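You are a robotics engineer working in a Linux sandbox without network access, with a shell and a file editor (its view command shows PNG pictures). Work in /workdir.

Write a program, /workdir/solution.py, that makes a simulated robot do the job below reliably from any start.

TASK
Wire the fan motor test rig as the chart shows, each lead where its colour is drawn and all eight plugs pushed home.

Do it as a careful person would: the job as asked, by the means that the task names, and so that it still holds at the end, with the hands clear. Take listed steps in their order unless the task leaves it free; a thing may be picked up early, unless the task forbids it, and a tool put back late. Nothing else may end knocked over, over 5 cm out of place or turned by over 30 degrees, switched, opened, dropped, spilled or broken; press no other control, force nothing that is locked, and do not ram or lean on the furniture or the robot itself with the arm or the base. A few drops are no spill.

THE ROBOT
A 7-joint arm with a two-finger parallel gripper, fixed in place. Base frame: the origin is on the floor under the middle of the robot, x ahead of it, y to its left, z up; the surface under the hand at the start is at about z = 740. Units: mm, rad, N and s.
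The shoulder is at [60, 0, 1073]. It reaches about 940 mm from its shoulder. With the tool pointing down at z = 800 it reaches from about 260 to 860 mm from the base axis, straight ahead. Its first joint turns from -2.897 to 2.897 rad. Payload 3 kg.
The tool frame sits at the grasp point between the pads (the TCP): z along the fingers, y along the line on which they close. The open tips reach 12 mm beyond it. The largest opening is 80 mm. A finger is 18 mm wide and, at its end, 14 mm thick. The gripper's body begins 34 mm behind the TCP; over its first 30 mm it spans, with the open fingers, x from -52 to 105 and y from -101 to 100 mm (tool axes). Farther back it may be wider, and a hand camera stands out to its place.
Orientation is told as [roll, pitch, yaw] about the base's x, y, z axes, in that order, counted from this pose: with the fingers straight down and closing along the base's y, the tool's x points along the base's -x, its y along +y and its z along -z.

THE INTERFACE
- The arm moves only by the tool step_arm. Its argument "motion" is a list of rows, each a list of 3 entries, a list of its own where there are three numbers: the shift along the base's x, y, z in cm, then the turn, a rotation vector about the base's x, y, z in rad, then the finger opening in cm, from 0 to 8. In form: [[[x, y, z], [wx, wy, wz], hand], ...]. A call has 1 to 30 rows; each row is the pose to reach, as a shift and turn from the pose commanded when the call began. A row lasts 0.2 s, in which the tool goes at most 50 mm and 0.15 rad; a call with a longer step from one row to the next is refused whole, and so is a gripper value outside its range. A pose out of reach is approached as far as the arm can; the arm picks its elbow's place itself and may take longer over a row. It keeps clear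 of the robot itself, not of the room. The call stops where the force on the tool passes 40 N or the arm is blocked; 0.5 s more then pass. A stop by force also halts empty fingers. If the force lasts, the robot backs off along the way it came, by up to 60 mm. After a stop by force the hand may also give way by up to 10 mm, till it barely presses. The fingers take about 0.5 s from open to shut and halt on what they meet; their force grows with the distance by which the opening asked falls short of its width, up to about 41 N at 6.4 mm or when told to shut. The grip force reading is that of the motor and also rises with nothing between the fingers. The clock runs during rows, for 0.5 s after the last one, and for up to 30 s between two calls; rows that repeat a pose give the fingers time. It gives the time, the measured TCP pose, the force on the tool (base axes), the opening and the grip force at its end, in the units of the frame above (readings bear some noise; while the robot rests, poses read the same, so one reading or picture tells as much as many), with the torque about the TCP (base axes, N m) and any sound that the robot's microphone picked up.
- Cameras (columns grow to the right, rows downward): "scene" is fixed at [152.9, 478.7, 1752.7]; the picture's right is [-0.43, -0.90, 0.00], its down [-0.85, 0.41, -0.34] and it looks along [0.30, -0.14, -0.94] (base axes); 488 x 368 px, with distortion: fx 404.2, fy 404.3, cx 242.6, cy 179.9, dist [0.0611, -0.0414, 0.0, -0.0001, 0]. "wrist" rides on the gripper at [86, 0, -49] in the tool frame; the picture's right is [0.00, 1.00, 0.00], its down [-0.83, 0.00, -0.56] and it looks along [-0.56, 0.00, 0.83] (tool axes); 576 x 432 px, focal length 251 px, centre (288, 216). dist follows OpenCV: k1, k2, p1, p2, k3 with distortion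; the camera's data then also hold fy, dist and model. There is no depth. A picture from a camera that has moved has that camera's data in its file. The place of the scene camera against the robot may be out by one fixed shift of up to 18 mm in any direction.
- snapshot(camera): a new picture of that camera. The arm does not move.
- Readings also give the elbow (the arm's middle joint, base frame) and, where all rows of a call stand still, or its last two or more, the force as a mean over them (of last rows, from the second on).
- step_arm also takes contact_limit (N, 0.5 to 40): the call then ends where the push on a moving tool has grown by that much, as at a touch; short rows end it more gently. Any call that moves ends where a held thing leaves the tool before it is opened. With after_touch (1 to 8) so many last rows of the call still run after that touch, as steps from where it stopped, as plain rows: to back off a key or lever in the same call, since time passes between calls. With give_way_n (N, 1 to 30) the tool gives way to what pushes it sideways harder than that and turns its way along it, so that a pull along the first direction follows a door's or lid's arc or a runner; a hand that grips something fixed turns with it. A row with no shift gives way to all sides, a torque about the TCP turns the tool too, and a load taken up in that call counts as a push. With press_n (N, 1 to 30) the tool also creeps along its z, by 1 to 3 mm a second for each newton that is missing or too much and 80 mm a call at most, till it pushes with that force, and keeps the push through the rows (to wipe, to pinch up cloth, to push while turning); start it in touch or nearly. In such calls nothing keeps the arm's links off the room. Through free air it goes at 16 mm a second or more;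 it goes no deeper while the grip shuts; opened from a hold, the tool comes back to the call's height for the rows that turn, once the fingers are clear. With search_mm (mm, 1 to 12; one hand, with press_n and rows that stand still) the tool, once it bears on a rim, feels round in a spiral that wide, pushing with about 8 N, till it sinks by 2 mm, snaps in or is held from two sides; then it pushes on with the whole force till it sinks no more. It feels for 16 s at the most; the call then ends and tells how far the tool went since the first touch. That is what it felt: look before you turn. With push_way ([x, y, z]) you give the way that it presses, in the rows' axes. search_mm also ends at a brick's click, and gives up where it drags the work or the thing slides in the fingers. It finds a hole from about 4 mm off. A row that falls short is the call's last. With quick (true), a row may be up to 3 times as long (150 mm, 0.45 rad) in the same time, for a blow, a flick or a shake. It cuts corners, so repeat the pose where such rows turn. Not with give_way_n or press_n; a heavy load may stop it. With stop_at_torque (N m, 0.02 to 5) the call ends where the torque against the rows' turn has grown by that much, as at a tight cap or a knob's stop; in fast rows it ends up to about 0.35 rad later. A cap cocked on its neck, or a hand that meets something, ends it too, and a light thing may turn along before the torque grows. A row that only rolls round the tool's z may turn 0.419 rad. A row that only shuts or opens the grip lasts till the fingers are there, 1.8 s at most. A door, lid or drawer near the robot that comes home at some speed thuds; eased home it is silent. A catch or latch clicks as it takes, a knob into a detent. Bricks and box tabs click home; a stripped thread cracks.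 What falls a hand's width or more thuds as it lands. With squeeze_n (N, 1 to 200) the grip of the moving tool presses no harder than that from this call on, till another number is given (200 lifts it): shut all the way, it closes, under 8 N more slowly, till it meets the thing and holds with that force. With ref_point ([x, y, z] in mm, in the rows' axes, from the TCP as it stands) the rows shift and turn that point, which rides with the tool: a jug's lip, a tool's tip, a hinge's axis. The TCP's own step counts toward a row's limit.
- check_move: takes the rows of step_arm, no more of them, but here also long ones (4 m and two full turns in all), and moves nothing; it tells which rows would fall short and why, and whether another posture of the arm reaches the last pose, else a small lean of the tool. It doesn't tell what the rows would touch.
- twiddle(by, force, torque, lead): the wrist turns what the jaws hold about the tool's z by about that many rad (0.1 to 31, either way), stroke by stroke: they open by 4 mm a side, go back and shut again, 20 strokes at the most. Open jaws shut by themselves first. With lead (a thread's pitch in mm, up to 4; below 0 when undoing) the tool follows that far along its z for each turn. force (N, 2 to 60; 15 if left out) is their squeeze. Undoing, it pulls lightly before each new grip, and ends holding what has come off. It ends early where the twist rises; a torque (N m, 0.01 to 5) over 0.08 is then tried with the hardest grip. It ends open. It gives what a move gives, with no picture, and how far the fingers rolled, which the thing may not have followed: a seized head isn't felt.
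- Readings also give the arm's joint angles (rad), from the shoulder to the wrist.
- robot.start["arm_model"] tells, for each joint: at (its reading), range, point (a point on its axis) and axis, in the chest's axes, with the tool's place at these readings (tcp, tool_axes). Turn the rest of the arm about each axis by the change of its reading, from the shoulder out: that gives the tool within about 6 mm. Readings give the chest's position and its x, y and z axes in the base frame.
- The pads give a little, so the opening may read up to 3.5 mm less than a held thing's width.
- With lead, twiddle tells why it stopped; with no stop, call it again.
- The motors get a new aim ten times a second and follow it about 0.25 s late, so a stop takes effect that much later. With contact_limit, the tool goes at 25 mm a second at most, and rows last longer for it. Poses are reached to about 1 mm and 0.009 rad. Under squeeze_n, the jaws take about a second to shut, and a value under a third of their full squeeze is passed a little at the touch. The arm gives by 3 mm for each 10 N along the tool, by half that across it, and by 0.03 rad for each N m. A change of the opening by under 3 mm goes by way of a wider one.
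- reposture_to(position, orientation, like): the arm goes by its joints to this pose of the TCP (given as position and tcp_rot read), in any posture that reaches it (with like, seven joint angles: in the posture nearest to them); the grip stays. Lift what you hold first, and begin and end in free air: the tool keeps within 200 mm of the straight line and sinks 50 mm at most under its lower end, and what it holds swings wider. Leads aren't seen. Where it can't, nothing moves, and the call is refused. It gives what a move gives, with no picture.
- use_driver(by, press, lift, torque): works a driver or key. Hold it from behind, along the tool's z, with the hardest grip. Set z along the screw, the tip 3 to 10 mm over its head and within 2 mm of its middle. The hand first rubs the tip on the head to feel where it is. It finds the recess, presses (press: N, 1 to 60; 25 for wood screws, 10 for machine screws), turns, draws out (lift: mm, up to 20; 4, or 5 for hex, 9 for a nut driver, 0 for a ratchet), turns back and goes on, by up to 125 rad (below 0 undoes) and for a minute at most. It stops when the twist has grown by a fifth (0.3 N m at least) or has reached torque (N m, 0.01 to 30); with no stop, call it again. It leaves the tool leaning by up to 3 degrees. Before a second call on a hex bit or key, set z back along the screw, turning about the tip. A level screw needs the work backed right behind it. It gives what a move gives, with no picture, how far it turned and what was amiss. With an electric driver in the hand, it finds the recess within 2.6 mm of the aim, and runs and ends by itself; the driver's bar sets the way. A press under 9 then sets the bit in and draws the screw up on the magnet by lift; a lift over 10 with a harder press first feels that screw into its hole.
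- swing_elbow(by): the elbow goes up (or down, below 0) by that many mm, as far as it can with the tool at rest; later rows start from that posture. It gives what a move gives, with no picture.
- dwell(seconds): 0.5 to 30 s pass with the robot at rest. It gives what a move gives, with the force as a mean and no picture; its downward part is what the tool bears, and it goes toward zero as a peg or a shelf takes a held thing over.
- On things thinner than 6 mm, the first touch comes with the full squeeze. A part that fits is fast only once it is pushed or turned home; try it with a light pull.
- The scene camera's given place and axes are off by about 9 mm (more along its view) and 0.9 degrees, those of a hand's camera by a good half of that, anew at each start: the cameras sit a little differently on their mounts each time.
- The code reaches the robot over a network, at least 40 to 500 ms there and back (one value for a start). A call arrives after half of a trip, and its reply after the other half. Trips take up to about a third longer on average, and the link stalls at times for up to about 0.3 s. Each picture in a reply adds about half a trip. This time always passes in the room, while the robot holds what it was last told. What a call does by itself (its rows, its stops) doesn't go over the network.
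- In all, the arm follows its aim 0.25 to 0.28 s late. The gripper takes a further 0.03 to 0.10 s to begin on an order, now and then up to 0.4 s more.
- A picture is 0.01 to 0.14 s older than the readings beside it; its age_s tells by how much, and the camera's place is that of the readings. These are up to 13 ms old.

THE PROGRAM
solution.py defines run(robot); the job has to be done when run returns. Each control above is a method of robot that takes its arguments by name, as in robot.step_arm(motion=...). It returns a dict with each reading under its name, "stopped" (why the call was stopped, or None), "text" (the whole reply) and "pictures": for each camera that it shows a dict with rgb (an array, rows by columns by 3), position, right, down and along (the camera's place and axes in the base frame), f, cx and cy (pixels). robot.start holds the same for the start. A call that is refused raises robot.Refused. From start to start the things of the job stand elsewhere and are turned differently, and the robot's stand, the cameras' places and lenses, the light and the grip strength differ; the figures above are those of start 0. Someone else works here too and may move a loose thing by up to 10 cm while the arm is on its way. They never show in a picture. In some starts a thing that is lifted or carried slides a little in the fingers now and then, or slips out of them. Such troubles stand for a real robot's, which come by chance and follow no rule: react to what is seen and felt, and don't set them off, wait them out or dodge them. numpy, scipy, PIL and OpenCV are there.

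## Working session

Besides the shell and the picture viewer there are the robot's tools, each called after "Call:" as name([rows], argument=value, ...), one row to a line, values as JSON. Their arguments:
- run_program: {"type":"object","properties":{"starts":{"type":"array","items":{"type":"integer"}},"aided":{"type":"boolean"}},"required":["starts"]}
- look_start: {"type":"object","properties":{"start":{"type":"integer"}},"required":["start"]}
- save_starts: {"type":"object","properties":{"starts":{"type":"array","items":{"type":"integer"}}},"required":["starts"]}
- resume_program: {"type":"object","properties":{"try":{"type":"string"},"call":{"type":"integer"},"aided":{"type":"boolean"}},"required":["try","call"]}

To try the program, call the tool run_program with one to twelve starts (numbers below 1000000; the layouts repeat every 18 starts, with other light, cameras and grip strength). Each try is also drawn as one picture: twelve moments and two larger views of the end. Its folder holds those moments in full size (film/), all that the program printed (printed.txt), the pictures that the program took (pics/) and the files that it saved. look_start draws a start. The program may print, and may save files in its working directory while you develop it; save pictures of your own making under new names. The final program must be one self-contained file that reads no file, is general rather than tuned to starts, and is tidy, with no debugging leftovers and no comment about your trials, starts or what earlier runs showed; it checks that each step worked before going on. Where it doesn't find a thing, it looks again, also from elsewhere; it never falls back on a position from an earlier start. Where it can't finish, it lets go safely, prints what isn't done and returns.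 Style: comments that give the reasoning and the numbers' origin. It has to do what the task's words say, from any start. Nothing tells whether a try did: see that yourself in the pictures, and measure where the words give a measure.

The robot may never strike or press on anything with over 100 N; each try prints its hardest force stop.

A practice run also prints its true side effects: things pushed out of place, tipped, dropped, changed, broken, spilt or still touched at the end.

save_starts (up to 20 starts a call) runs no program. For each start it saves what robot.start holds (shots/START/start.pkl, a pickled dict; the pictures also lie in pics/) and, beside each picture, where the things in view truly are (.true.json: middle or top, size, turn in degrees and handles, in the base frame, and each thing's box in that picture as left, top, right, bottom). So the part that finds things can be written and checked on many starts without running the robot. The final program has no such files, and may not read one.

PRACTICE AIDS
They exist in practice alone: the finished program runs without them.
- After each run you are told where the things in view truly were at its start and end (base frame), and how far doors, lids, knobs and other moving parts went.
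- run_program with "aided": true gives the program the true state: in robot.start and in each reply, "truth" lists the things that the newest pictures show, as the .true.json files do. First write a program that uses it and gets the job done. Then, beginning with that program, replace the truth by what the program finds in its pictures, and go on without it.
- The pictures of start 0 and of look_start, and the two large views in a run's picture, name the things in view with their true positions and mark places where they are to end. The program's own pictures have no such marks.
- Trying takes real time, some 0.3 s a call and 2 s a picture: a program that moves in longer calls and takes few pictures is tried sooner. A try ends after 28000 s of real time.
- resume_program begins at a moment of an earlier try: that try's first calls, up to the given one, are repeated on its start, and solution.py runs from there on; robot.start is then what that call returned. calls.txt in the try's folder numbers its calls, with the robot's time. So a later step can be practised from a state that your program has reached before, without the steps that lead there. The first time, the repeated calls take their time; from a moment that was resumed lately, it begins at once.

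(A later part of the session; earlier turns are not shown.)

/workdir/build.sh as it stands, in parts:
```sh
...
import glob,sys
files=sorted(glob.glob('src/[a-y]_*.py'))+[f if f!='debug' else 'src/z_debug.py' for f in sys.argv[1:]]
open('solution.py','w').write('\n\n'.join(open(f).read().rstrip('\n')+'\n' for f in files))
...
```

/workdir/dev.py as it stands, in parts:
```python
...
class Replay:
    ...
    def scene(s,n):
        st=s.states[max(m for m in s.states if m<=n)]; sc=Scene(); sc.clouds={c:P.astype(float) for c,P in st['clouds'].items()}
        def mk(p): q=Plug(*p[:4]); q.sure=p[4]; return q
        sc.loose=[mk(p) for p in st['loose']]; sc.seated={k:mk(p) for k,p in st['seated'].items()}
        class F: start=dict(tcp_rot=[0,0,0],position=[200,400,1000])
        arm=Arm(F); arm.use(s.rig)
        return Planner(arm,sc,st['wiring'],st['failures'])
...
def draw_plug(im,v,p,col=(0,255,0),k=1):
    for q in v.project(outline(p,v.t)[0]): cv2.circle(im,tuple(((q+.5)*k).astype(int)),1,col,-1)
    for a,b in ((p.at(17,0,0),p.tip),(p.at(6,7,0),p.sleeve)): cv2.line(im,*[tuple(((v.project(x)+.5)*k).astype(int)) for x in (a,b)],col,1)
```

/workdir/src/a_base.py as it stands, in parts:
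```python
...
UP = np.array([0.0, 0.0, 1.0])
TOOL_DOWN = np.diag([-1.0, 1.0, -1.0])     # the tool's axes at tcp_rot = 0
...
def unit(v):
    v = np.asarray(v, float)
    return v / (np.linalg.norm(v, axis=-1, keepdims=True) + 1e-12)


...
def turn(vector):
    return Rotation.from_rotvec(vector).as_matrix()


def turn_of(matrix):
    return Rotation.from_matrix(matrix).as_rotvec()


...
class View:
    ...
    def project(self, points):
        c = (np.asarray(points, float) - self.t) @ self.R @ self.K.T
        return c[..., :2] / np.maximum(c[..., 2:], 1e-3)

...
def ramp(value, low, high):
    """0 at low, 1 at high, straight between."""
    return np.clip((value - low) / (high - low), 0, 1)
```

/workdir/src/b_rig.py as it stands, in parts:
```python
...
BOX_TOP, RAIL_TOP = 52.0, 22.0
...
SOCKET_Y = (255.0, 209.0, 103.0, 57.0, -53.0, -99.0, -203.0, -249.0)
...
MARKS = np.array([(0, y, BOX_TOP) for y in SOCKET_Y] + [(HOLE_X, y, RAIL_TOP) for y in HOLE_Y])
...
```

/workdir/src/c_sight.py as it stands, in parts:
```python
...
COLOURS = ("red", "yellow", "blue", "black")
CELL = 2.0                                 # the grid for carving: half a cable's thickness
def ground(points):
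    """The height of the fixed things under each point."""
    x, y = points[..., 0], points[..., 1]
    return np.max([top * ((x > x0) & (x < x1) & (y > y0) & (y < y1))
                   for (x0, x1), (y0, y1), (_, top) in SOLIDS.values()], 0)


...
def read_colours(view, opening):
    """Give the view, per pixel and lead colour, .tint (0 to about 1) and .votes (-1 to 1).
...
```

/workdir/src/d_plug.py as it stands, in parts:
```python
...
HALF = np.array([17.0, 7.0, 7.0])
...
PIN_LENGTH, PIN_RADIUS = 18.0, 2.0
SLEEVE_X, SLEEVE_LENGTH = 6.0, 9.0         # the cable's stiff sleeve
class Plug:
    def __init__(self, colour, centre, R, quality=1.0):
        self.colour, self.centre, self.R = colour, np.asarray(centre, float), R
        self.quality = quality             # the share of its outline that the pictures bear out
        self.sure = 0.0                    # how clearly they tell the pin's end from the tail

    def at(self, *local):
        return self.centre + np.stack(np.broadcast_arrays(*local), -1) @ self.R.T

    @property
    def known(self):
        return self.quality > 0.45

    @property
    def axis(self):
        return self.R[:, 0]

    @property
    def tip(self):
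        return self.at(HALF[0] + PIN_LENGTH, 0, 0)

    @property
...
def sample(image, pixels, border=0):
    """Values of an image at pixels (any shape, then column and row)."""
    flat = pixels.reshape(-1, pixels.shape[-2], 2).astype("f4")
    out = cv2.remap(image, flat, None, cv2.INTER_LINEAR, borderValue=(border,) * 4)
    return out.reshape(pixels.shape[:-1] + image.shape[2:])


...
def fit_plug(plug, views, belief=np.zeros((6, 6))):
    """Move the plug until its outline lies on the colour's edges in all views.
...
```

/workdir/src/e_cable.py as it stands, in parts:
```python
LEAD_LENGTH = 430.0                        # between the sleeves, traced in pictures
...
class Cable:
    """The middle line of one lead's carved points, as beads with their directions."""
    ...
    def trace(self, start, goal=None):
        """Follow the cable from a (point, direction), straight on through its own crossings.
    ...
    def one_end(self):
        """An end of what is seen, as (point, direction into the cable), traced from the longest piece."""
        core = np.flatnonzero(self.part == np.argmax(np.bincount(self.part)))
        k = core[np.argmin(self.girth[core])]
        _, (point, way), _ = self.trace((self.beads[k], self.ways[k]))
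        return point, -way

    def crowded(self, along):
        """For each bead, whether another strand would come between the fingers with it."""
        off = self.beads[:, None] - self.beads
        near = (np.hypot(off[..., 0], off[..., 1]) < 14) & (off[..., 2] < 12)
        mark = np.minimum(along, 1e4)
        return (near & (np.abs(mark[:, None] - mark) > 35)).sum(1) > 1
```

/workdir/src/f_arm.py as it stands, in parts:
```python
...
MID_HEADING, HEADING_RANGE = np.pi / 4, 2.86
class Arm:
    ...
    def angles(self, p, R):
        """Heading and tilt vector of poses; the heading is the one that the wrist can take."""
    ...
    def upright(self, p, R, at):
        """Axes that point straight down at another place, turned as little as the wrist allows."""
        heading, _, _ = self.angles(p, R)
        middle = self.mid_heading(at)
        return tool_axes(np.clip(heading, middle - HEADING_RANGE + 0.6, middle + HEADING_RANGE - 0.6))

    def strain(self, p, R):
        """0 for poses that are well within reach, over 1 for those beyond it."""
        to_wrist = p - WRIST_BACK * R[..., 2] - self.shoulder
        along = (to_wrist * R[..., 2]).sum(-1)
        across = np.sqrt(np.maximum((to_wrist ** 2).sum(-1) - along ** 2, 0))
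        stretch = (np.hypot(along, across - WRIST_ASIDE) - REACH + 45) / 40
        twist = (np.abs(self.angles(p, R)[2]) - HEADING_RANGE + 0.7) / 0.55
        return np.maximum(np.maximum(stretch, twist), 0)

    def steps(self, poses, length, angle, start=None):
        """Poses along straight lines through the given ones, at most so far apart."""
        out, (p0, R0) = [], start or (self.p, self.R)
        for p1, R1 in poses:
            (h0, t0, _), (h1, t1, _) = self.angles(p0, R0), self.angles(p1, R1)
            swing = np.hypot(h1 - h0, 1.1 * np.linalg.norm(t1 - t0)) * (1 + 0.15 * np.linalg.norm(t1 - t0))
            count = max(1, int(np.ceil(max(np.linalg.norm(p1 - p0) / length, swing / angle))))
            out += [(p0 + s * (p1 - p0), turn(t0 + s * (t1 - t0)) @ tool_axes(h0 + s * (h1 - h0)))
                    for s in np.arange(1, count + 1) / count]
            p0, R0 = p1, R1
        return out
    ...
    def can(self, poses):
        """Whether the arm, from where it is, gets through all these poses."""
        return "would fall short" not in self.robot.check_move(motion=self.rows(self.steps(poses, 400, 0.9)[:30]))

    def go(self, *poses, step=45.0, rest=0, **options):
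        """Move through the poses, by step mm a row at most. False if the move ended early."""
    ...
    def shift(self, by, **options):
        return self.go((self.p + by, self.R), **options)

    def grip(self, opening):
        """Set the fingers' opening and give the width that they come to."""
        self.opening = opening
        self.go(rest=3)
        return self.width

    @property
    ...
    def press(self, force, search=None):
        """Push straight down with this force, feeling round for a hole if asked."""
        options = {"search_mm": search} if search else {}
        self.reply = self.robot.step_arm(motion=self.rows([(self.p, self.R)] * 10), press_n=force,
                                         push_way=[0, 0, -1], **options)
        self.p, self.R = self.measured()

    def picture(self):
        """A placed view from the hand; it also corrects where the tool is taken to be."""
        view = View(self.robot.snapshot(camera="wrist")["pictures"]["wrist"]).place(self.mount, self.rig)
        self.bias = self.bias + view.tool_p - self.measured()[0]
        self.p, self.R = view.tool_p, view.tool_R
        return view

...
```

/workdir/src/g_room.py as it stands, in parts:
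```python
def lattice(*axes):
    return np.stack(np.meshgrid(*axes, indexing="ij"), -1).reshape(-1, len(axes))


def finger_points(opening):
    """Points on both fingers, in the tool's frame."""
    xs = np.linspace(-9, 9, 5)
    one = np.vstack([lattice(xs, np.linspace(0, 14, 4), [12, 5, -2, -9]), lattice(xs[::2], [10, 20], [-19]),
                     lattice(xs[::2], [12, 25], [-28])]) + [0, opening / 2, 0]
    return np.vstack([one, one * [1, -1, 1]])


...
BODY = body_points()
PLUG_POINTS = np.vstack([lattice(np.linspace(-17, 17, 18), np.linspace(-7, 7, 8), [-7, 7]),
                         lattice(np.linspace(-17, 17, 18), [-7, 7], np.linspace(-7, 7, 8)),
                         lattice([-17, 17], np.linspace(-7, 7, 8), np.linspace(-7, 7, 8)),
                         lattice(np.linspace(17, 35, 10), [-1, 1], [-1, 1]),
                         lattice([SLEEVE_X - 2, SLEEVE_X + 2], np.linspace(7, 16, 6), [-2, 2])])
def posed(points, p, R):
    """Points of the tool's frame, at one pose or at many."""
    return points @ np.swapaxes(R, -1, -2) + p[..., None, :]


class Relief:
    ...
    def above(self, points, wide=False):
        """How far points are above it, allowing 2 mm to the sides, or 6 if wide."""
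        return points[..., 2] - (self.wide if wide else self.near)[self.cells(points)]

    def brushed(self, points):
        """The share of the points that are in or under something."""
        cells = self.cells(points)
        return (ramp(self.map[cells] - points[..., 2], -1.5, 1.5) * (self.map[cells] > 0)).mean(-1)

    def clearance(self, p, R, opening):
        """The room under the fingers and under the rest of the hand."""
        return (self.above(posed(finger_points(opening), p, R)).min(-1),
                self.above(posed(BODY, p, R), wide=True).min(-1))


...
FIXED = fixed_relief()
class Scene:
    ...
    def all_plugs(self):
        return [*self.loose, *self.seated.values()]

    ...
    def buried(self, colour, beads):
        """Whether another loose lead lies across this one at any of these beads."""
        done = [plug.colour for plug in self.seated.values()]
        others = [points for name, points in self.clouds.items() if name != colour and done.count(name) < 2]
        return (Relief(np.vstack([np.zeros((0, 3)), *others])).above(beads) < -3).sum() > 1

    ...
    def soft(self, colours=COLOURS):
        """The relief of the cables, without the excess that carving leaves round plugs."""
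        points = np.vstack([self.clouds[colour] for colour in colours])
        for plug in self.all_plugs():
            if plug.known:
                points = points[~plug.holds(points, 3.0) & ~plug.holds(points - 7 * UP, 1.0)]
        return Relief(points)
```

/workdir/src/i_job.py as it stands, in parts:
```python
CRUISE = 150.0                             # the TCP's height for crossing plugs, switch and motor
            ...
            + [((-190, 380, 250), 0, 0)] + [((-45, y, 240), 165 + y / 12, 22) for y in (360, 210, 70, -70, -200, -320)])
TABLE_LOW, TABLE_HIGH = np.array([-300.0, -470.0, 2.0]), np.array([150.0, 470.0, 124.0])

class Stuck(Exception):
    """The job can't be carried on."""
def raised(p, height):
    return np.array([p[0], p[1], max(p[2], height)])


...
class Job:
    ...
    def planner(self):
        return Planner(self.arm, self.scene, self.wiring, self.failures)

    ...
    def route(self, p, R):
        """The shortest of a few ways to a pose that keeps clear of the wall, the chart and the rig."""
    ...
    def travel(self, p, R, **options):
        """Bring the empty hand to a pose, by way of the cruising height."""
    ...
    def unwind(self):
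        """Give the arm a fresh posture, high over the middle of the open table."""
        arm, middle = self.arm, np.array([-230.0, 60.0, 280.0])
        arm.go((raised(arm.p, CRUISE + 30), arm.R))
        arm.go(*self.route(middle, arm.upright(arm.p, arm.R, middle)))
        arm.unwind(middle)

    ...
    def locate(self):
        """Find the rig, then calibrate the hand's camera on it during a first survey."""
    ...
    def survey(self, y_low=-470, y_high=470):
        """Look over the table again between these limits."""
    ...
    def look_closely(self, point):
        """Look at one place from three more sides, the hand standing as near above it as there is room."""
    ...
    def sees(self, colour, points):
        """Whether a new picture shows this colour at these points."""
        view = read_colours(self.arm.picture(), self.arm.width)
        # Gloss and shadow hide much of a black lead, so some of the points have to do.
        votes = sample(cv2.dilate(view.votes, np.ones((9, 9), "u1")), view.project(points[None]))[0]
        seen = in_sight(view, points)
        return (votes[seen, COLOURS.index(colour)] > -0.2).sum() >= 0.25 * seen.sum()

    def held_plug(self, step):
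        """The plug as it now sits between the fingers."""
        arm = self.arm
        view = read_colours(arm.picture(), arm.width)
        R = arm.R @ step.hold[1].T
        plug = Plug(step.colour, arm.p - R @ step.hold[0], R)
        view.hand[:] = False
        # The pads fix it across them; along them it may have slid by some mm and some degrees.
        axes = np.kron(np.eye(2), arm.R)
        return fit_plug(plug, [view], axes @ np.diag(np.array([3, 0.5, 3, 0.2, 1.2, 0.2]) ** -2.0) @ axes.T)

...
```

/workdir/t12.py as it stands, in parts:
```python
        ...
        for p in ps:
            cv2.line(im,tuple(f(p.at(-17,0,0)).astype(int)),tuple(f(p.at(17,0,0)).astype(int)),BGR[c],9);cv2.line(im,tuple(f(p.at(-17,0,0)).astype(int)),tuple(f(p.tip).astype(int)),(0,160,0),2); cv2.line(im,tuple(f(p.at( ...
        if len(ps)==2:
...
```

```bash
cd /workdir && python - <<'P'
import re
s=open('src/e_cable.py').read()
s=s[:s.index('    def crowded')]+'''    def crowded(self, along):
        """For each bead, whether another strand would come between the fingers with it."""
        on = np.isfinite(along)
        off = self.beads[:, None] - self.beads[on]
        near = (np.hypot(off[..., 0], off[..., 1]) < 14) & (off[..., 2] < 12)
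        return (near & (np.abs(along[:, None] - along[on]) > 50)).any(1)
'''
open('src/e_cable.py','w').write(s)
s=open('src/d_plug.py').read()
s=s.replace('''    @property
    def sleeve(self):
        return self.at(SLEEVE_X, HALF[1] + SLEEVE_LENGTH, 0)
''','''    @property
    def outlet(self):
        """Where the cable leaves, and which way."""
        return self.at(SLEEVE_X, HALF[1], 0), self.R[:, 1]
''')
open('src/d_plug.py','w').write(s)
for f in ('dev.py','src/z_debug.py'):
    s=open(f).read().replace('p.sleeve','p.at(6,16,0)'); open(f,'w').write(s)
P
cat > src/h_plan.py <<'P'
PLUG_OPENING, CABLE_OPENING = 28.0, 16.0   # some 6 mm of play on either side
SOCKETS = MARKS[:len(SOCKET_Y)]
PIN = np.array([1.0, 0.0, 0.0])
PIN_DOWN = np.array([[0.0, 1.0, 0.0], [0.0, 0.0, -1.0], [-1.0, 0.0, 0.0]])


def make_hold(down, slant, place, lift):
    """The tool's pose in the frame of a plug that it holds by two sides.

    The fingers point to the face "down", at the angle "slant" to the pin (above 0 with the
    camera on the pin's side). The TCP is "place" along the plug and "lift" off its axis."""
    x, z = np.sin(slant) * PIN - np.cos(slant) * down, np.cos(slant) * PIN + np.sin(slant) * down
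    return place * PIN - lift * down * np.copysign(1, slant), np.column_stack([x, np.cross(z, x), z])


def slant_of(hold):
    return np.arctan2(hold[1][0, 0], hold[1][0, 2])


def underside(hold):
    """The side of a held plug that faces the table when the hand lays it down."""
    return unit(np.cross(PIN, hold[1][:, 1])) * np.copysign(1, slant_of(hold))


def slanted(hold, thickness=2 * HALF[2]):
    """The hold that serves both on the table and over a socket, on the same two sides.

    At 48 degrees the hand's back clears the table and, with the pin down, its camera clears
    the rail. The lowest corner of a finger is then 15 mm under the TCP, 1 mm over the table."""
    return make_hold(underside(hold), np.radians(48), -10.5, 16.0 - thickness / 2)


def make_holds():
    """All holds worth trying, as arrays of place, axes, cost and kind (face and slant)."""
    pad, holds = lattice(np.arange(-8.5, 9), [0], np.arange(-8.5, 12)), []
    kinds = product(range(4), np.radians([0, 15, 30, 42, 48, 55, 70, 90, 110, -70, -90, -110]))
    for (kind, (face, slant)), place, lift in product(enumerate(kinds), (-14, -12, -10, -8.5, -5, -2),
                                                      (0, 3, 5, 6.2, 7.5, 8.8, 10.2)):
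        p, R = make_hold(turn(face * np.pi / 2 * PIN)[:, 2], slant, place, lift)
        covered = posed(pad, p, R)
        area = (np.abs(covered) < HALF).all(1).sum()
        to_sleeve = np.hypot(covered[:, 0] - SLEEVE_X, covered[:, 2]).min() if face % 2 == 0 else np.inf
        if area >= 90 and to_sleeve > 5.5:
            holds.append((p, R, ramp(area, 220, 60) + 0.2 * ramp(to_sleeve, 8, 5), kind))
    return [np.array(column) for column in zip(*holds)]


HOLD_P, HOLD_R, HOLD_COST, HOLD_KIND = make_holds()


def carried(centres, frames, hold):
    """The tool's poses that put a plug, held thus, at these poses."""
    return centres + (frames @ hold[0][..., None])[..., 0], frames @ hold[1]


def cheapest(steps):
    return min((step for step in steps if step and step.cost < np.inf), key=lambda step: step.cost, default=None)


def charged(step, charge, **more):
    return step and SimpleNamespace(**{**vars(step), "cost": step.cost + charge, **more})


class Planner:
    """Rates grasps and places in the scene as last seen. A cost of 1 is a fair risk."""

    def __init__(self, arm, scene, wiring, failures):
        self.arm, self.scene, self.wiring, self.failures = arm, scene, wiring, failures
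        self.firm, self.soft = scene.firm(), scene.soft()

    def free_sockets(self, colour):
        return [socket for socket in self.wiring[colour] if socket not in self.scene.seated]

    def heading(self, p, R):
        return self.arm.angles(p, R)[0]

    def pose_cost(self, p, R, opening, firm):
        """Infinite where the hand would hit something or can't reach."""
        fingers, body = firm.clearance(p, R, opening)
        strain = self.arm.strain(p, R)
        pressed = -self.soft.above(posed(BODY, p, R)).min(-1)
        cost = strain + 0.3 * ramp(body, 15, 4) + 0.5 * ramp(pressed, 0, 30)
        return np.where((fingers > 0.8) & (body > 4) & (strain < 1), cost, np.inf)

    def failed_here(self, p, R):
        """A charge for each earlier failure with much the same pose."""
        return sum(ramp(np.linalg.norm(p - q, axis=-1), 40, 10) * (0.3 + ramp((R * S).sum((-1, -2)), 2.6, 2.95))
                   for q, S in self.failures)

    # ----- steps that take hold of a plug

    def grasps(self, plug, firm):
        """The best grasp of each kind. A plug that is rolled may end up held by two edges."""
        level = (np.arctan2(plug.R[2, 2], plug.R[2, 1]) + np.pi / 4) % (np.pi / 2) - np.pi / 4
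        rolls = [-0.42, -0.21, 0, 0.21, 0.42] if abs(plug.axis[2]) > 0.7 else np.unique([0, level / 2, level])
        hold, roll = lattice(np.arange(len(HOLD_P)), rolls).T
        hold = hold.astype(int)
        p, R = carried(plug.centre, plug.R @ turn(np.outer(roll, PIN)), (HOLD_P[hold], HOLD_R[hold]))
        fit = (R[:, 2, 2] < -0.6) & (np.abs(R[:, 2, 1]) < 0.35)
        fit[fit] = firm.above(posed(finger_points(PLUG_OPENING)[::4], p[fit], R[fit])).min(-1) > 0
        if not fit.any():
            return []
        p, R, hold, roll = p[fit], R[fit], hold[fit], roll[fit]
        cables = sum(self.soft.brushed(posed(finger_points(opening), p, R)) for opening in (0, PLUG_OPENING))
        cost = (HOLD_COST[hold] + 0.7 * ramp(np.abs(roll), 0, 0.5) + 4 * cables + self.failed_here(p, R)
                + self.pose_cost(p, R, PLUG_OPENING, firm) + 0.8 * ramp(plug.quality, 0.55, 0.45))
        order = np.argsort(cost)
        return [SimpleNamespace(cost=cost[k], grip=cost[k], colour=plug.colour, plug=plug, at=plug.centre,
                                p=p[k], R=R[k], hold=(HOLD_P[hold[k]], HOLD_R[hold[k]]))
                for k in order[np.unique(HOLD_KIND[hold[order]], return_index=True)[1]] if cost[k] < np.inf]

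    def seats(self, hold, socket, firm):
        """Poses of the tool with the plug home in this socket, the best first."""
        frames = turn(np.outer(np.radians(np.arange(0, 360, 10)), UP)) @ PIN_DOWN
        p, R = carried(SOCKETS[socket] + HALF[0] * UP, frames, hold)
        # The cable should leave towards the front, and not across a socket that is still free.
        ways = frames[:, :, 1]
        cost = self.pose_cost(p, R, PLUG_OPENING, firm) + 0.5 * (1 + ways[:, 0]) + 0.4 * np.abs(self.heading(p, R))
        for other in set(range(len(SOCKETS))) - {socket, *self.scene.seated}:
            apart = SOCKETS[other] - SOCKETS[socket]
            cost += (np.linalg.norm(apart) < 60) * ramp(ways @ unit(apart) + 0.5 * ways[:, 0], 0.3, 1.0)
        return [SimpleNamespace(cost=cost[k], p=p[k], R=R[k], frame=frames[k])
                for k in np.argsort(cost) if cost[k] < np.inf]

    def socket_for(self, end):
        """The socket for a loose end: of two, the one on its side, or the one that isn't covered."""
        def cost(socket):
            # A taut lead would drag its other plug over the rail.
            return (2 * ramp(np.linalg.norm(end.other - SOCKETS[socket]), 0.75 * LEAD_LENGTH, LEAD_LENGTH)
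                    + 0.5 * ((end.at[1] > end.other[1]) != (socket == min(self.wiring[end.colour])))
                    + self.scene.covered(socket, but=end.colour))
        return min(self.free_sockets(end.colour), key=cost)

    def plug_steps(self, end):
        """What can be done by each grasp of an end's plug."""
        plug, socket, steps = end.plug, self.socket_for(end), []
        firm = self.scene.firm(but=plug)
        for grasp in self.grasps(plug, firm):
            slant = slant_of(grasp.hold)
            if slant < 0:
                # With the camera on the tail's side, the plug can only be turned round.
                steps.append(charged(grasp, 2.5, kind="turn_round", end=end, socket=socket))
                continue
            direct = slant < np.radians(56)
            for seat in self.seats(grasp.hold if direct else slanted(grasp.hold), socket, firm)[:1]:
                twist = abs(self.heading(grasp.p, grasp.R) - self.heading(seat.p, seat.R))
                charge = (0.5 * seat.cost + 0.15 * twist + (0 if direct else 0.3 + max(underside(grasp.hold)[1], 0))
                          + ramp(plug.sure, 0.7, 0.2) + self.scene.covered(socket, but=plug.colour))
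                steps.append(charged(grasp, charge, kind="connect", end=end, socket=socket, direct=direct))
        return steps

    def spot_cost(self, spots, end):
        """How fit places on the open table are for the plug at this end."""
        cost = np.abs(spots[:, 1] - 0.7 * SOCKET_Y[self.socket_for(end)] - 0.3 * end.at[1]) / 250
        for plug in self.scene.loose:
            if plug is not end.plug:
                cost += 2 * ramp(np.linalg.norm(spots - plug.centre, axis=1), 110, 45)
        for name, points in self.scene.clouds.items():
            if name != end.colour and len(points):
                cost += 1.3 * ramp(cKDTree(points[:, :2]).query(spots[:, :2])[0], 45, 12)
        taut = ramp(np.linalg.norm(spots - end.other, axis=1), 0.7 * LEAD_LENGTH, 0.9 * LEAD_LENGTH)
        return cost + taut * (10 if len(self.free_sockets(end.colour)) == 1 else 1)

    def berths(self, step, thickness):
        """Places to lay the held plug, pin towards the robot, where the slanted hand gets at it."""
        x, y, way = lattice([-185, -200, -215], np.arange(-360, 381, 20), np.radians(np.arange(-75, 76, 25))).T
        down, spots = underside(step.hold), np.column_stack([x, y, np.full(len(x), thickness / 2)])
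        flat = turn(np.outer(way, UP)) @ np.array([-PIN, np.cross(down, PIN), -down])
        then = carried(spots, flat, slanted(step.hold, thickness))
        # From a hold that is more upright than that, the plug is put down pin first.
        dip = max(np.radians(48) - abs(slant_of(step.hold)), 0)
        frames = flat @ turn(dip * np.cross(PIN, down))
        lowest = (PLUG_POINTS @ frames[0][2]).min()
        p, R = carried(spots + (max(-lowest, thickness / 2) - thickness / 2) * UP, frames, step.hold)
        cost = (self.spot_cost(spots, step.end) + 0.6 * ramp(-x, 190, 230) + self.failed_here(*then)
                + 0.15 * (np.abs(way) + np.abs(self.heading(p, R) - self.heading(self.arm.p, self.arm.R)))
                + self.pose_cost(p + 4 * UP, R, PLUG_OPENING, self.firm)
                + self.pose_cost(*then, PLUG_OPENING, self.firm))
        return [SimpleNamespace(cost=cost[k], p=p[k], R=R[k], then=(then[0][k], then[1][k]))
                for k in np.argsort(cost) if cost[k] < np.inf]

    # ----- steps that take hold of a cable

    def loose_ends(self, colour):
        """Each loose end of a lead: where it is last seen, how much cable may be hidden
        beyond that, where the other end is, and its plug if that has been made out."""
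        plugs = [plug for plug in self.scene.all_plugs() if plug.colour == colour and plug.known]
        cable = Cable(self.scene.clouds[colour], plugs)
        if not plugs and not len(cable.beads):
            return []
        outlets = [plug.outlet for plug in plugs] or [cable.one_end()]
        along, (point, way), length = cable.trace(*outlets)
        if len(plugs) == 2:
            length += np.linalg.norm(point - outlets[1][0])
            hidden = 0
        else:
            outlets.append((point, -way))
            hidden = np.clip((LEAD_LENGTH - length) * (1 if plugs else 0.6), 15, 170)
        ends = []
        for k, plug in enumerate((plugs + [None, None])[:2]):
            if plug not in self.scene.seated.values() and (plug or length):
                ends.append(SimpleNamespace(colour=colour, cable=cable, plug=plug, at=outlets[k][0],
                                            other=outlets[1 - k][0], hidden=0 if plug else hidden,
                                            along=np.abs(along - k * length)))
        return ends

    def fetch(self, end, near=None):
        """The best way to lift an end out by its cable and lay it on the open table."""
        cable, hang = end.cable, end.along + end.hidden
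        usable = (hang > 22) & (hang < LEAD_LENGTH - 90) & (cable.girth < 3.2)
        if near is not None:
            usable &= np.linalg.norm(cable.beads - near, axis=1) < 45
        if not usable.any():
            return None
        bead, turned, pitch = lattice(np.flatnonzero(usable), np.radians([-25, 0, 25, 155, 180, 205]),
                                      np.radians([0, 25])).T
        bead = bead.astype(int)
        at, way, hang = cable.beads[bead], cable.ways[bead], hang[bead]
        at[:, 2] = np.maximum(at[:, 2], ground(at) + 2)
        R = (turn(np.outer(np.arctan2(way[:, 1], way[:, 0]) + turned, UP))
             @ turn(np.outer(pitch, [0, 1, 0])) @ TOOL_DOWN)
        # The cable should lie 10 mm above the fingertips, as far as what is under them allows.
        p = at - 2 * R[:, :, 2]
        fingers, body = self.firm.clearance(p, R, CABLE_OPENING)
        rise = np.maximum(np.maximum(0.9 - fingers, 4.1 - body), 0)
        p = p + rise[:, None] * UP
        strangers = self.scene.soft([colour for colour in COLOURS if colour != end.colour])
        cost = (0.8 * ramp(rise, 5, 9) + np.where(rise > 10.5, np.inf, 0) + np.abs(hang - 60) / 120
                + np.abs(np.sin(turned)) + 0.7 * pitch + ramp(cable.girth[bead], 2.2, 3.2) + way[:, 2] ** 2
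                + 2 * cable.crowded(end.along)[bead] + 8 * strangers.brushed(posed(finger_points(0), p, R))
                + 3 * self.soft.brushed(posed(finger_points(CABLE_OPENING + 2), p, R))
                + self.pose_cost(p, R, CABLE_OPENING, self.firm) + self.failed_here(p, R))
        k = np.argmin(cost)
        step = SimpleNamespace(cost=cost[k], kind="fetch", colour=end.colour, end=end, at=at[k], p=p[k], R=R[k],
                               hang=hang[k])
        # The plug lands first, midway between the rail and the table's edge; the hand then
        # comes down on a slant, towards the other end.
        x, y, side = lattice([-175], np.arange(-340, 341, 20), [-1, 1]).T
        spots = np.column_stack([x, y, np.zeros(len(x))])
        rests = spots + np.outer(side, [0, 0.8 * step.hang, 0])
        cost = self.spot_cost(spots, end) + 0.6 * (side * (end.other[1] - y) < 0) + 5 * ramp(np.abs(rests[:, 1]), 330, 370)
        step.spot, step.rest = spots[np.argmin(cost)], rests[np.argmin(cost)]
        return step

    # ----- choosing

    def step_for(self, end, near=None):
        """The best step for one loose end."""
        step = cheapest(self.plug_steps(end)) if end.plug else None
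        if not step or step.cost > 2.6:
            step = cheapest([step, charged(self.fetch(end, near), 2.6)])
        # The lead on top goes first, or it would be dragged along. A plug that stands on its pin
        # falls as soon as a lead near it is moved, and one at the table's edge may go over.
        standing = step and step.kind == "connect" and end.plug.axis[2] < -0.9
        return charged(step, 1.0 * self.scene.buried(end.colour, end.cable.beads[end.along < 280])
                       - 1.0 * bool(standing) - 1.0 * ramp(end.at[0], -225, -265))

    def choose(self, like=None):
        """The next step; or, after a closer look, the best one for the same end."""
        steps = []
        for colour in [like.colour] if like else COLOURS:
            ends = self.loose_ends(colour) if self.free_sockets(colour) else []
            if like:
                ends = sorted(ends, key=lambda end: np.linalg.norm(end.at - like.end.at))[:1]
            steps += [self.step_for(end, like and like.at) for end in ends]
        return cheapest(steps)
P
python - <<'P'
s=open('/workdir/src/i_job.py').read()
a=s.index('    def held_plug'); 
s=s[:a]+'''    def check_hold(self, step):
        """Whether the plug shows between the fingers; the hold is set right along its axis.

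        The camera sees a held plug from the side, so it can tell no more than that."""
        arm = self.arm
        arm.go(rest=2)
        if not PLUG_WIDTHS[0] < arm.width < PLUG_WIDTHS[1]:
            return False
        view = read_colours(arm.picture(), arm.width)
        view.hand[:], view.floor[:] = False, 0
        R = arm.R @ step.hold[1].T
        centre = arm.p - R @ step.hold[0]
        axes = np.kron(np.eye(2), R)
        belief = axes @ np.diag(np.array([4, 0.3, 0.3, 4, 0.1, 0.1]) ** -2.0) @ axes.T
        plug = max((fit_plug(Plug(step.colour, centre + slid * R[:, 0], R), [view], belief) for slid in (0, -5, 5)),
                   key=lambda fit: fit.quality)
        if plug.quality > 0.5:
            step.hold = (step.hold[0] - PIN * ((plug.centre - centre) @ R[:, 0]), step.hold[1])
        body = centre + lattice(np.linspace(0, 10, 5), [-4.5, 4.5], [-4.5, 4.5]) @ R.T
        return COLOURS[np.argmax(sample(view.tint, view.project(body)).mean(0))] == step.colour

    # ----- taking hold and letting go

    def take(self, step, opening, marks):
        """Come down on a grasp, if the marks still show the lead there, and shut the fingers."""
        arm = self.arm
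        arm.opening = opening
        if not self.travel(raised(step.p + 45 * UP, CRUISE), step.R):
            return False
        if not arm.can([(step.p, step.R)]):
            self.unwind()
            if not (self.travel(raised(step.p + 45 * UP, CRUISE), step.R) and arm.can([(step.p, step.R)])):
                return False
        if not (arm.go((step.p + 45 * UP, step.R), step=20, rest=2) and self.sees(step.colour, marks)):
            return False
        if arm.go((step.p + 6 * UP, step.R), contact_limit=6):
            arm.go((step.p, step.R), step=1.5, rest=1, contact_limit=4)
        # A cable under a fingertip stops it 4 mm early, which may still do.
        if np.linalg.norm(arm.p - step.p) > 5:
            return False
        arm.grip(0.0)
        return True

    def carry(self, *poses):
        """Move with a lead in the hand; a snag ends the move before the pull does harm."""
        return self.arm.go(*poses, step=20, contact_limit=8)

    def carry_to(self, places, way_to):
        """Carry the held plug to the first of these places that the arm can get to."""
        arm = self.arm
        if not self.carry((raised(arm.p, CRUISE - 25), arm.R)):
            return None
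        for place in places[:12:2]:
            way, last = way_to(place)
            if arm.can(way + last):
                return place if self.carry(*way) else None
        return None

    def release(self, opening):
        self.arm.grip(opening)
        self.arm.go((raised(self.arm.p + 30 * UP, CRUISE), self.arm.R), step=15)

    def set_down(self):
        """Lower what is held, where the hand is, and let go of it."""
        arm, firm = self.arm, self.scene.firm()
        drop = min(min(firm.clearance(arm.p, arm.R, PLUG_OPENING)) - 6, firm.above(arm.p, wide=True) - 25)
        if drop > 0:
            arm.shift(-drop * UP, contact_limit=4)
        self.release(PLUG_OPENING)

    def pick_plug(self, step):
        arm = self.arm
        if not self.take(step, PLUG_OPENING, step.plug.at(np.linspace(-10, 14, 7), 0, 0)):
            return False
        # Where the fingers stopped early, they hold the plug higher up.
        short = (arm.p - step.p)[2] * step.R[2] * [1, 0, 1]
        step.hold = (step.hold[0] + step.hold[1] @ short, step.hold[1])
        if not (PLUG_WIDTHS[0] < arm.width < PLUG_WIDTHS[1] and self.carry((arm.p + 25 * UP, arm.R))
                and self.check_hold(step)):
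            arm.go((step.p + 2 * UP, step.R), contact_limit=4)
            self.release(PLUG_OPENING)
            return False
        self.scene.loose.remove(step.plug)
        return True

    def lay_plug(self, step):
        """Bring the held plug down on the open table, still held. Gives the place, or None."""
        arm = self.arm
        berth = self.carry_to(self.planner().berths(step, arm.width + PAD_GIVE), lambda berth: (
            self.route(raised(berth.p, CRUISE - 30), berth.R) + [(berth.p + 25 * UP, berth.R)],
            [(berth.p, berth.R)] + [berth.then] * (step.kind == "connect")))
        if berth:
            if arm.go((berth.p + 5 * UP, berth.R), step=3, contact_limit=4):
                arm.go((berth.p - UP, berth.R), step=1.2, contact_limit=3)
            self.failures.append(berth.then)
        return berth

    def regrasp(self, step):
        """Change to the slanted hold. The plug lies on the table meanwhile, between fingers
        that are only just open, so that the springy cable can't turn it away."""
        arm = self.arm
        berth = self.lay_plug(step)
        if not berth or arm.width < PLUG_WIDTHS[0]:
            return False
        arm.grip(arm.width + PAD_GIVE + 3)
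        p, R = berth.then
        if arm.go((p + 1.5 * UP, R), contact_limit=8):
            arm.go((p, R), step=1, contact_limit=3)
        if np.linalg.norm(turn_of(arm.R @ R.T)) > 0.1 or arm.p[2] > p[2] + 5:
            return False
        place, axes = slanted(step.hold, arm.grip(0.0) + PAD_GIVE)
        step.hold = (place - (arm.p - p)[2] * underside(step.hold), axes)
        return self.carry((arm.p + 25 * UP, arm.R)) and self.check_hold(step)

    # ----- the three kinds of step

    def turn_round(self, step):
        if not self.pick_plug(step):
            return False
        laid = self.lay_plug(step)
        self.set_down()
        return bool(laid)

    def connect(self, step):
        if not self.pick_plug(step):
            return False
        for attempt in range(3):
            # Laying the plug flat also makes its hold known again, should it have slid.
            if (attempt or not step.direct) and not self.regrasp(step):
                break
            if self.insert(step):
                return True
            if self.arm.width < PLUG_WIDTHS[0] or self.arm.opening:
                break
        else:
            self.lay_plug(step)
        self.set_down()
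        return False

    def insert(self, step):
        """Carry the held plug to its socket, feel the pin in and push it home."""
        arm, hover = self.arm, (PIN_LENGTH + 28) * UP
        # Coming from the front keeps the cable from winding round plugs that are in.
        seat = self.carry_to(self.planner().seats(step.hold, step.socket, self.scene.firm()), lambda seat: (
            self.route(seat.p + hover + [-110, 0, 5], seat.R) + [(seat.p + hover, seat.R)], [(seat.p, seat.R)]))
        if not seat:
            return False
        # The pads fix the pin across them, so it can only be off along them: turned about
        # the grip, or shifted. The search finds a hole from 4 mm off, so tries are 7 mm apart.
        across = seat.R[:, 1]
        for side in (0, 1, -1):
            frame = turn(side * np.radians(5) * across) @ seat.frame
            tip = SOCKETS[step.socket] + 7 * side * np.cross(across, -UP)
            p, R = carried(tip - (HALF[0] + PIN_LENGTH) * frame[:, 0], frame, step.hold)
            if not (self.carry((raised(arm.p, p[2] + 8), arm.R), (p + 8 * UP, R)) and arm.width > PLUG_WIDTHS[0]):
                return False
            arm.shift(-12 * UP, step=1.5, contact_limit=2)
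            arm.press(15, search=5)
            snapped = "snap" in arm.reply["text"]
            if not snapped and arm.p[2] < p[2] - 5:
                arm.press(28)
                snapped = "snap" in arm.reply["text"]
            if snapped or arm.p[2] < p[2] - PIN_LENGTH + 3:
                self.scene.seated[step.socket] = Plug(step.colour, SOCKETS[step.socket] + HALF[0] * UP, seat.frame)
                arm.grip(arm.width + 10)
                arm.shift(-35 * arm.R[:, 2], step=8)
                return True
        return False

    def fetch(self, step):
        arm, end = self.arm, step.end
        marks = end.cable.beads[np.linalg.norm(end.cable.beads - step.at, axis=1) < 15]
        if not self.take(step, CABLE_OPENING, marks):
            return False
        if not CABLE_WIDTHS[0] < arm.width < CABLE_WIDTHS[1]:
            self.release(CABLE_OPENING + 5)
            return False
        # The plug comes out best straight upwards, and then hangs clear of the boxes.
        height = step.hang + 2 * HALF[0] + BOX_TOP
        top = np.array([min(end.at[0], max(arm.p[0], -20)), max(end.at[1], min(arm.p[1], -340)), height])
        if len(self.planner().free_sockets(step.colour)) == 1:
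            slack = np.sqrt(max((LEAD_LENGTH - step.hang - 30) ** 2 - (height - end.other[2]) ** 2, 80 ** 2))
            apart = top[:2] - end.other[:2]
            top[:2] = end.other[:2] + apart * min(1, slack / np.linalg.norm(apart))
        if min(FIXED.clearance(top, arm.R, 0.0)) < 15:
            top[:2] = arm.p[:2]
        R = arm.upright(arm.p, arm.R, step.spot)
        laid = (self.carry((arm.p + 12 * UP, arm.R), (raised(top, arm.p[2] + 20), arm.R))
                and self.carry(*self.route(step.spot + height * UP, R))
                and self.carry((step.spot + (step.hang + 20) * UP, R), (step.rest + 30 * UP, R)))
        self.set_down()
        return laid

    # ----- the job

    def work(self):
        self.locate()
        self.wiring = dict(red=[1, 2], yellow=[0, 4], blue=[5, 6], black=[3, 7])
        for _ in range(45):
            if len(self.scene.seated) == len(SOCKETS):
                return
            rough = self.planner().choose()
            if rough is None:
                raise Stuck("no way was found to take hold of a lead")
            self.look_closely(rough.at)
            step = self.planner().choose(rough)
            if step is None or np.linalg.norm(step.at - rough.at) > 55:
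                self.failures.append((rough.p, rough.R))
                continue
            before = self.scene.clouds[step.colour][:, 1]
            if not getattr(self, step.kind)(step):
                self.failures.append((step.p, step.R))
            if self.arm.opening < 1:
                self.release(PLUG_OPENING)
            touched = np.r_[before, self.arm.p[1]]
            if self.arm.wound:
                self.unwind()
            self.survey(CELL * (touched.min() // CELL) - 90, CELL * (touched.max() // CELL) + 90)
        raise Stuck("too many attempts")


def run(robot):
    job = Job(robot)
    try:
        job.work()
    except Stuck as reason:
        print("Not done:", reason)
'''
s=s.replace('''TABLE_LOW, TABLE_HIGH =''','''# The pads give, so a plug reads 13 mm by its sides and up to 19 by its edges, a cable about 2.
PAD_GIVE, PLUG_WIDTHS, CABLE_WIDTHS = 0.7, (11.5, 20.0), (0.7, 6.0)
TABLE_LOW, TABLE_HIGH =''')
open('/workdir/src/i_job.py','w').write(s)
s=open('/workdir/src/f_arm.py').read()
s=s.replace('''        twist = (np.abs(self.angles(p, R)[2]) - HEADING_RANGE + 0.7) / 0.55
        return np.maximum(np.maximum(stretch, twist), 0)
''','''        twist = (np.abs(self.angles(p, R)[2]) - HEADING_RANGE + 0.7) / 0.55
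        # Close to the robot the forearm is steep, and the wrist can't bend far back from it.
        out = (p - self.shoulder) * [1, 1, 0]
        lean = np.arcsin((unit(out) * R[..., 2]).sum(-1))
        back = (lean - 0.2 - ramp(np.linalg.norm(out, axis=-1), 300, 600) * 0.6) / 0.3
        return np.max([stretch, twist, back, 0 * back], 0)

    @property
    def wound(self):
        """Whether the elbow or the forearm has turned far aside, which brings joints near their ends."""
        joints = self.reply["joint angles"]
        return abs(joints[2]) > 0.8 or abs(joints[4]) > 1.3
''')
s=s.replace('''        self.opening = opening
        self.go(rest=3)
''','''        self.opening = opening
        # A stop by force halts the fingers too.
        self.go(rest=3) or self.go(rest=3)
''')
open('/workdir/src/f_arm.py','w').write(s)
P
grep -h "check:" runs/013_*/log.txt -B1 | grep -A1 STEP | cut -c1-170 | grep -v "^--" | paste - - | sed 's/q0.*check: would fall short://' | cut -c1-150
```

```text
[1157 2500s] STEP insert blue c3.0 at[-170 -285    7] h135 t41 a48  row 1 (row 1: joint 6 at its end (1 is at the shoulder); short by 70.0 mm and 0.0 
[80 153s] STEP insert red c2.4 at[-126  338    7] h211 t41 a48  row 1 (row 1: joint 6 at its end (1 is at the shoulder); short by 88.0 mm and 0.0 rad;
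[283 543s] STEP insert red c2.4 at[-211  157    7] h190 t47 a42  row 1 (row 1: joint 5 at its end (1 is at the shoulder); short by 41.0 mm and 0.0 rad
[918 1766s] STEP insert red c3.4 at[-188  226    7] h192 t34 a55  row 1 (row 1: joint 6 at its end (1 is at the shoulder); short by 87.0 mm and 0.017 
```

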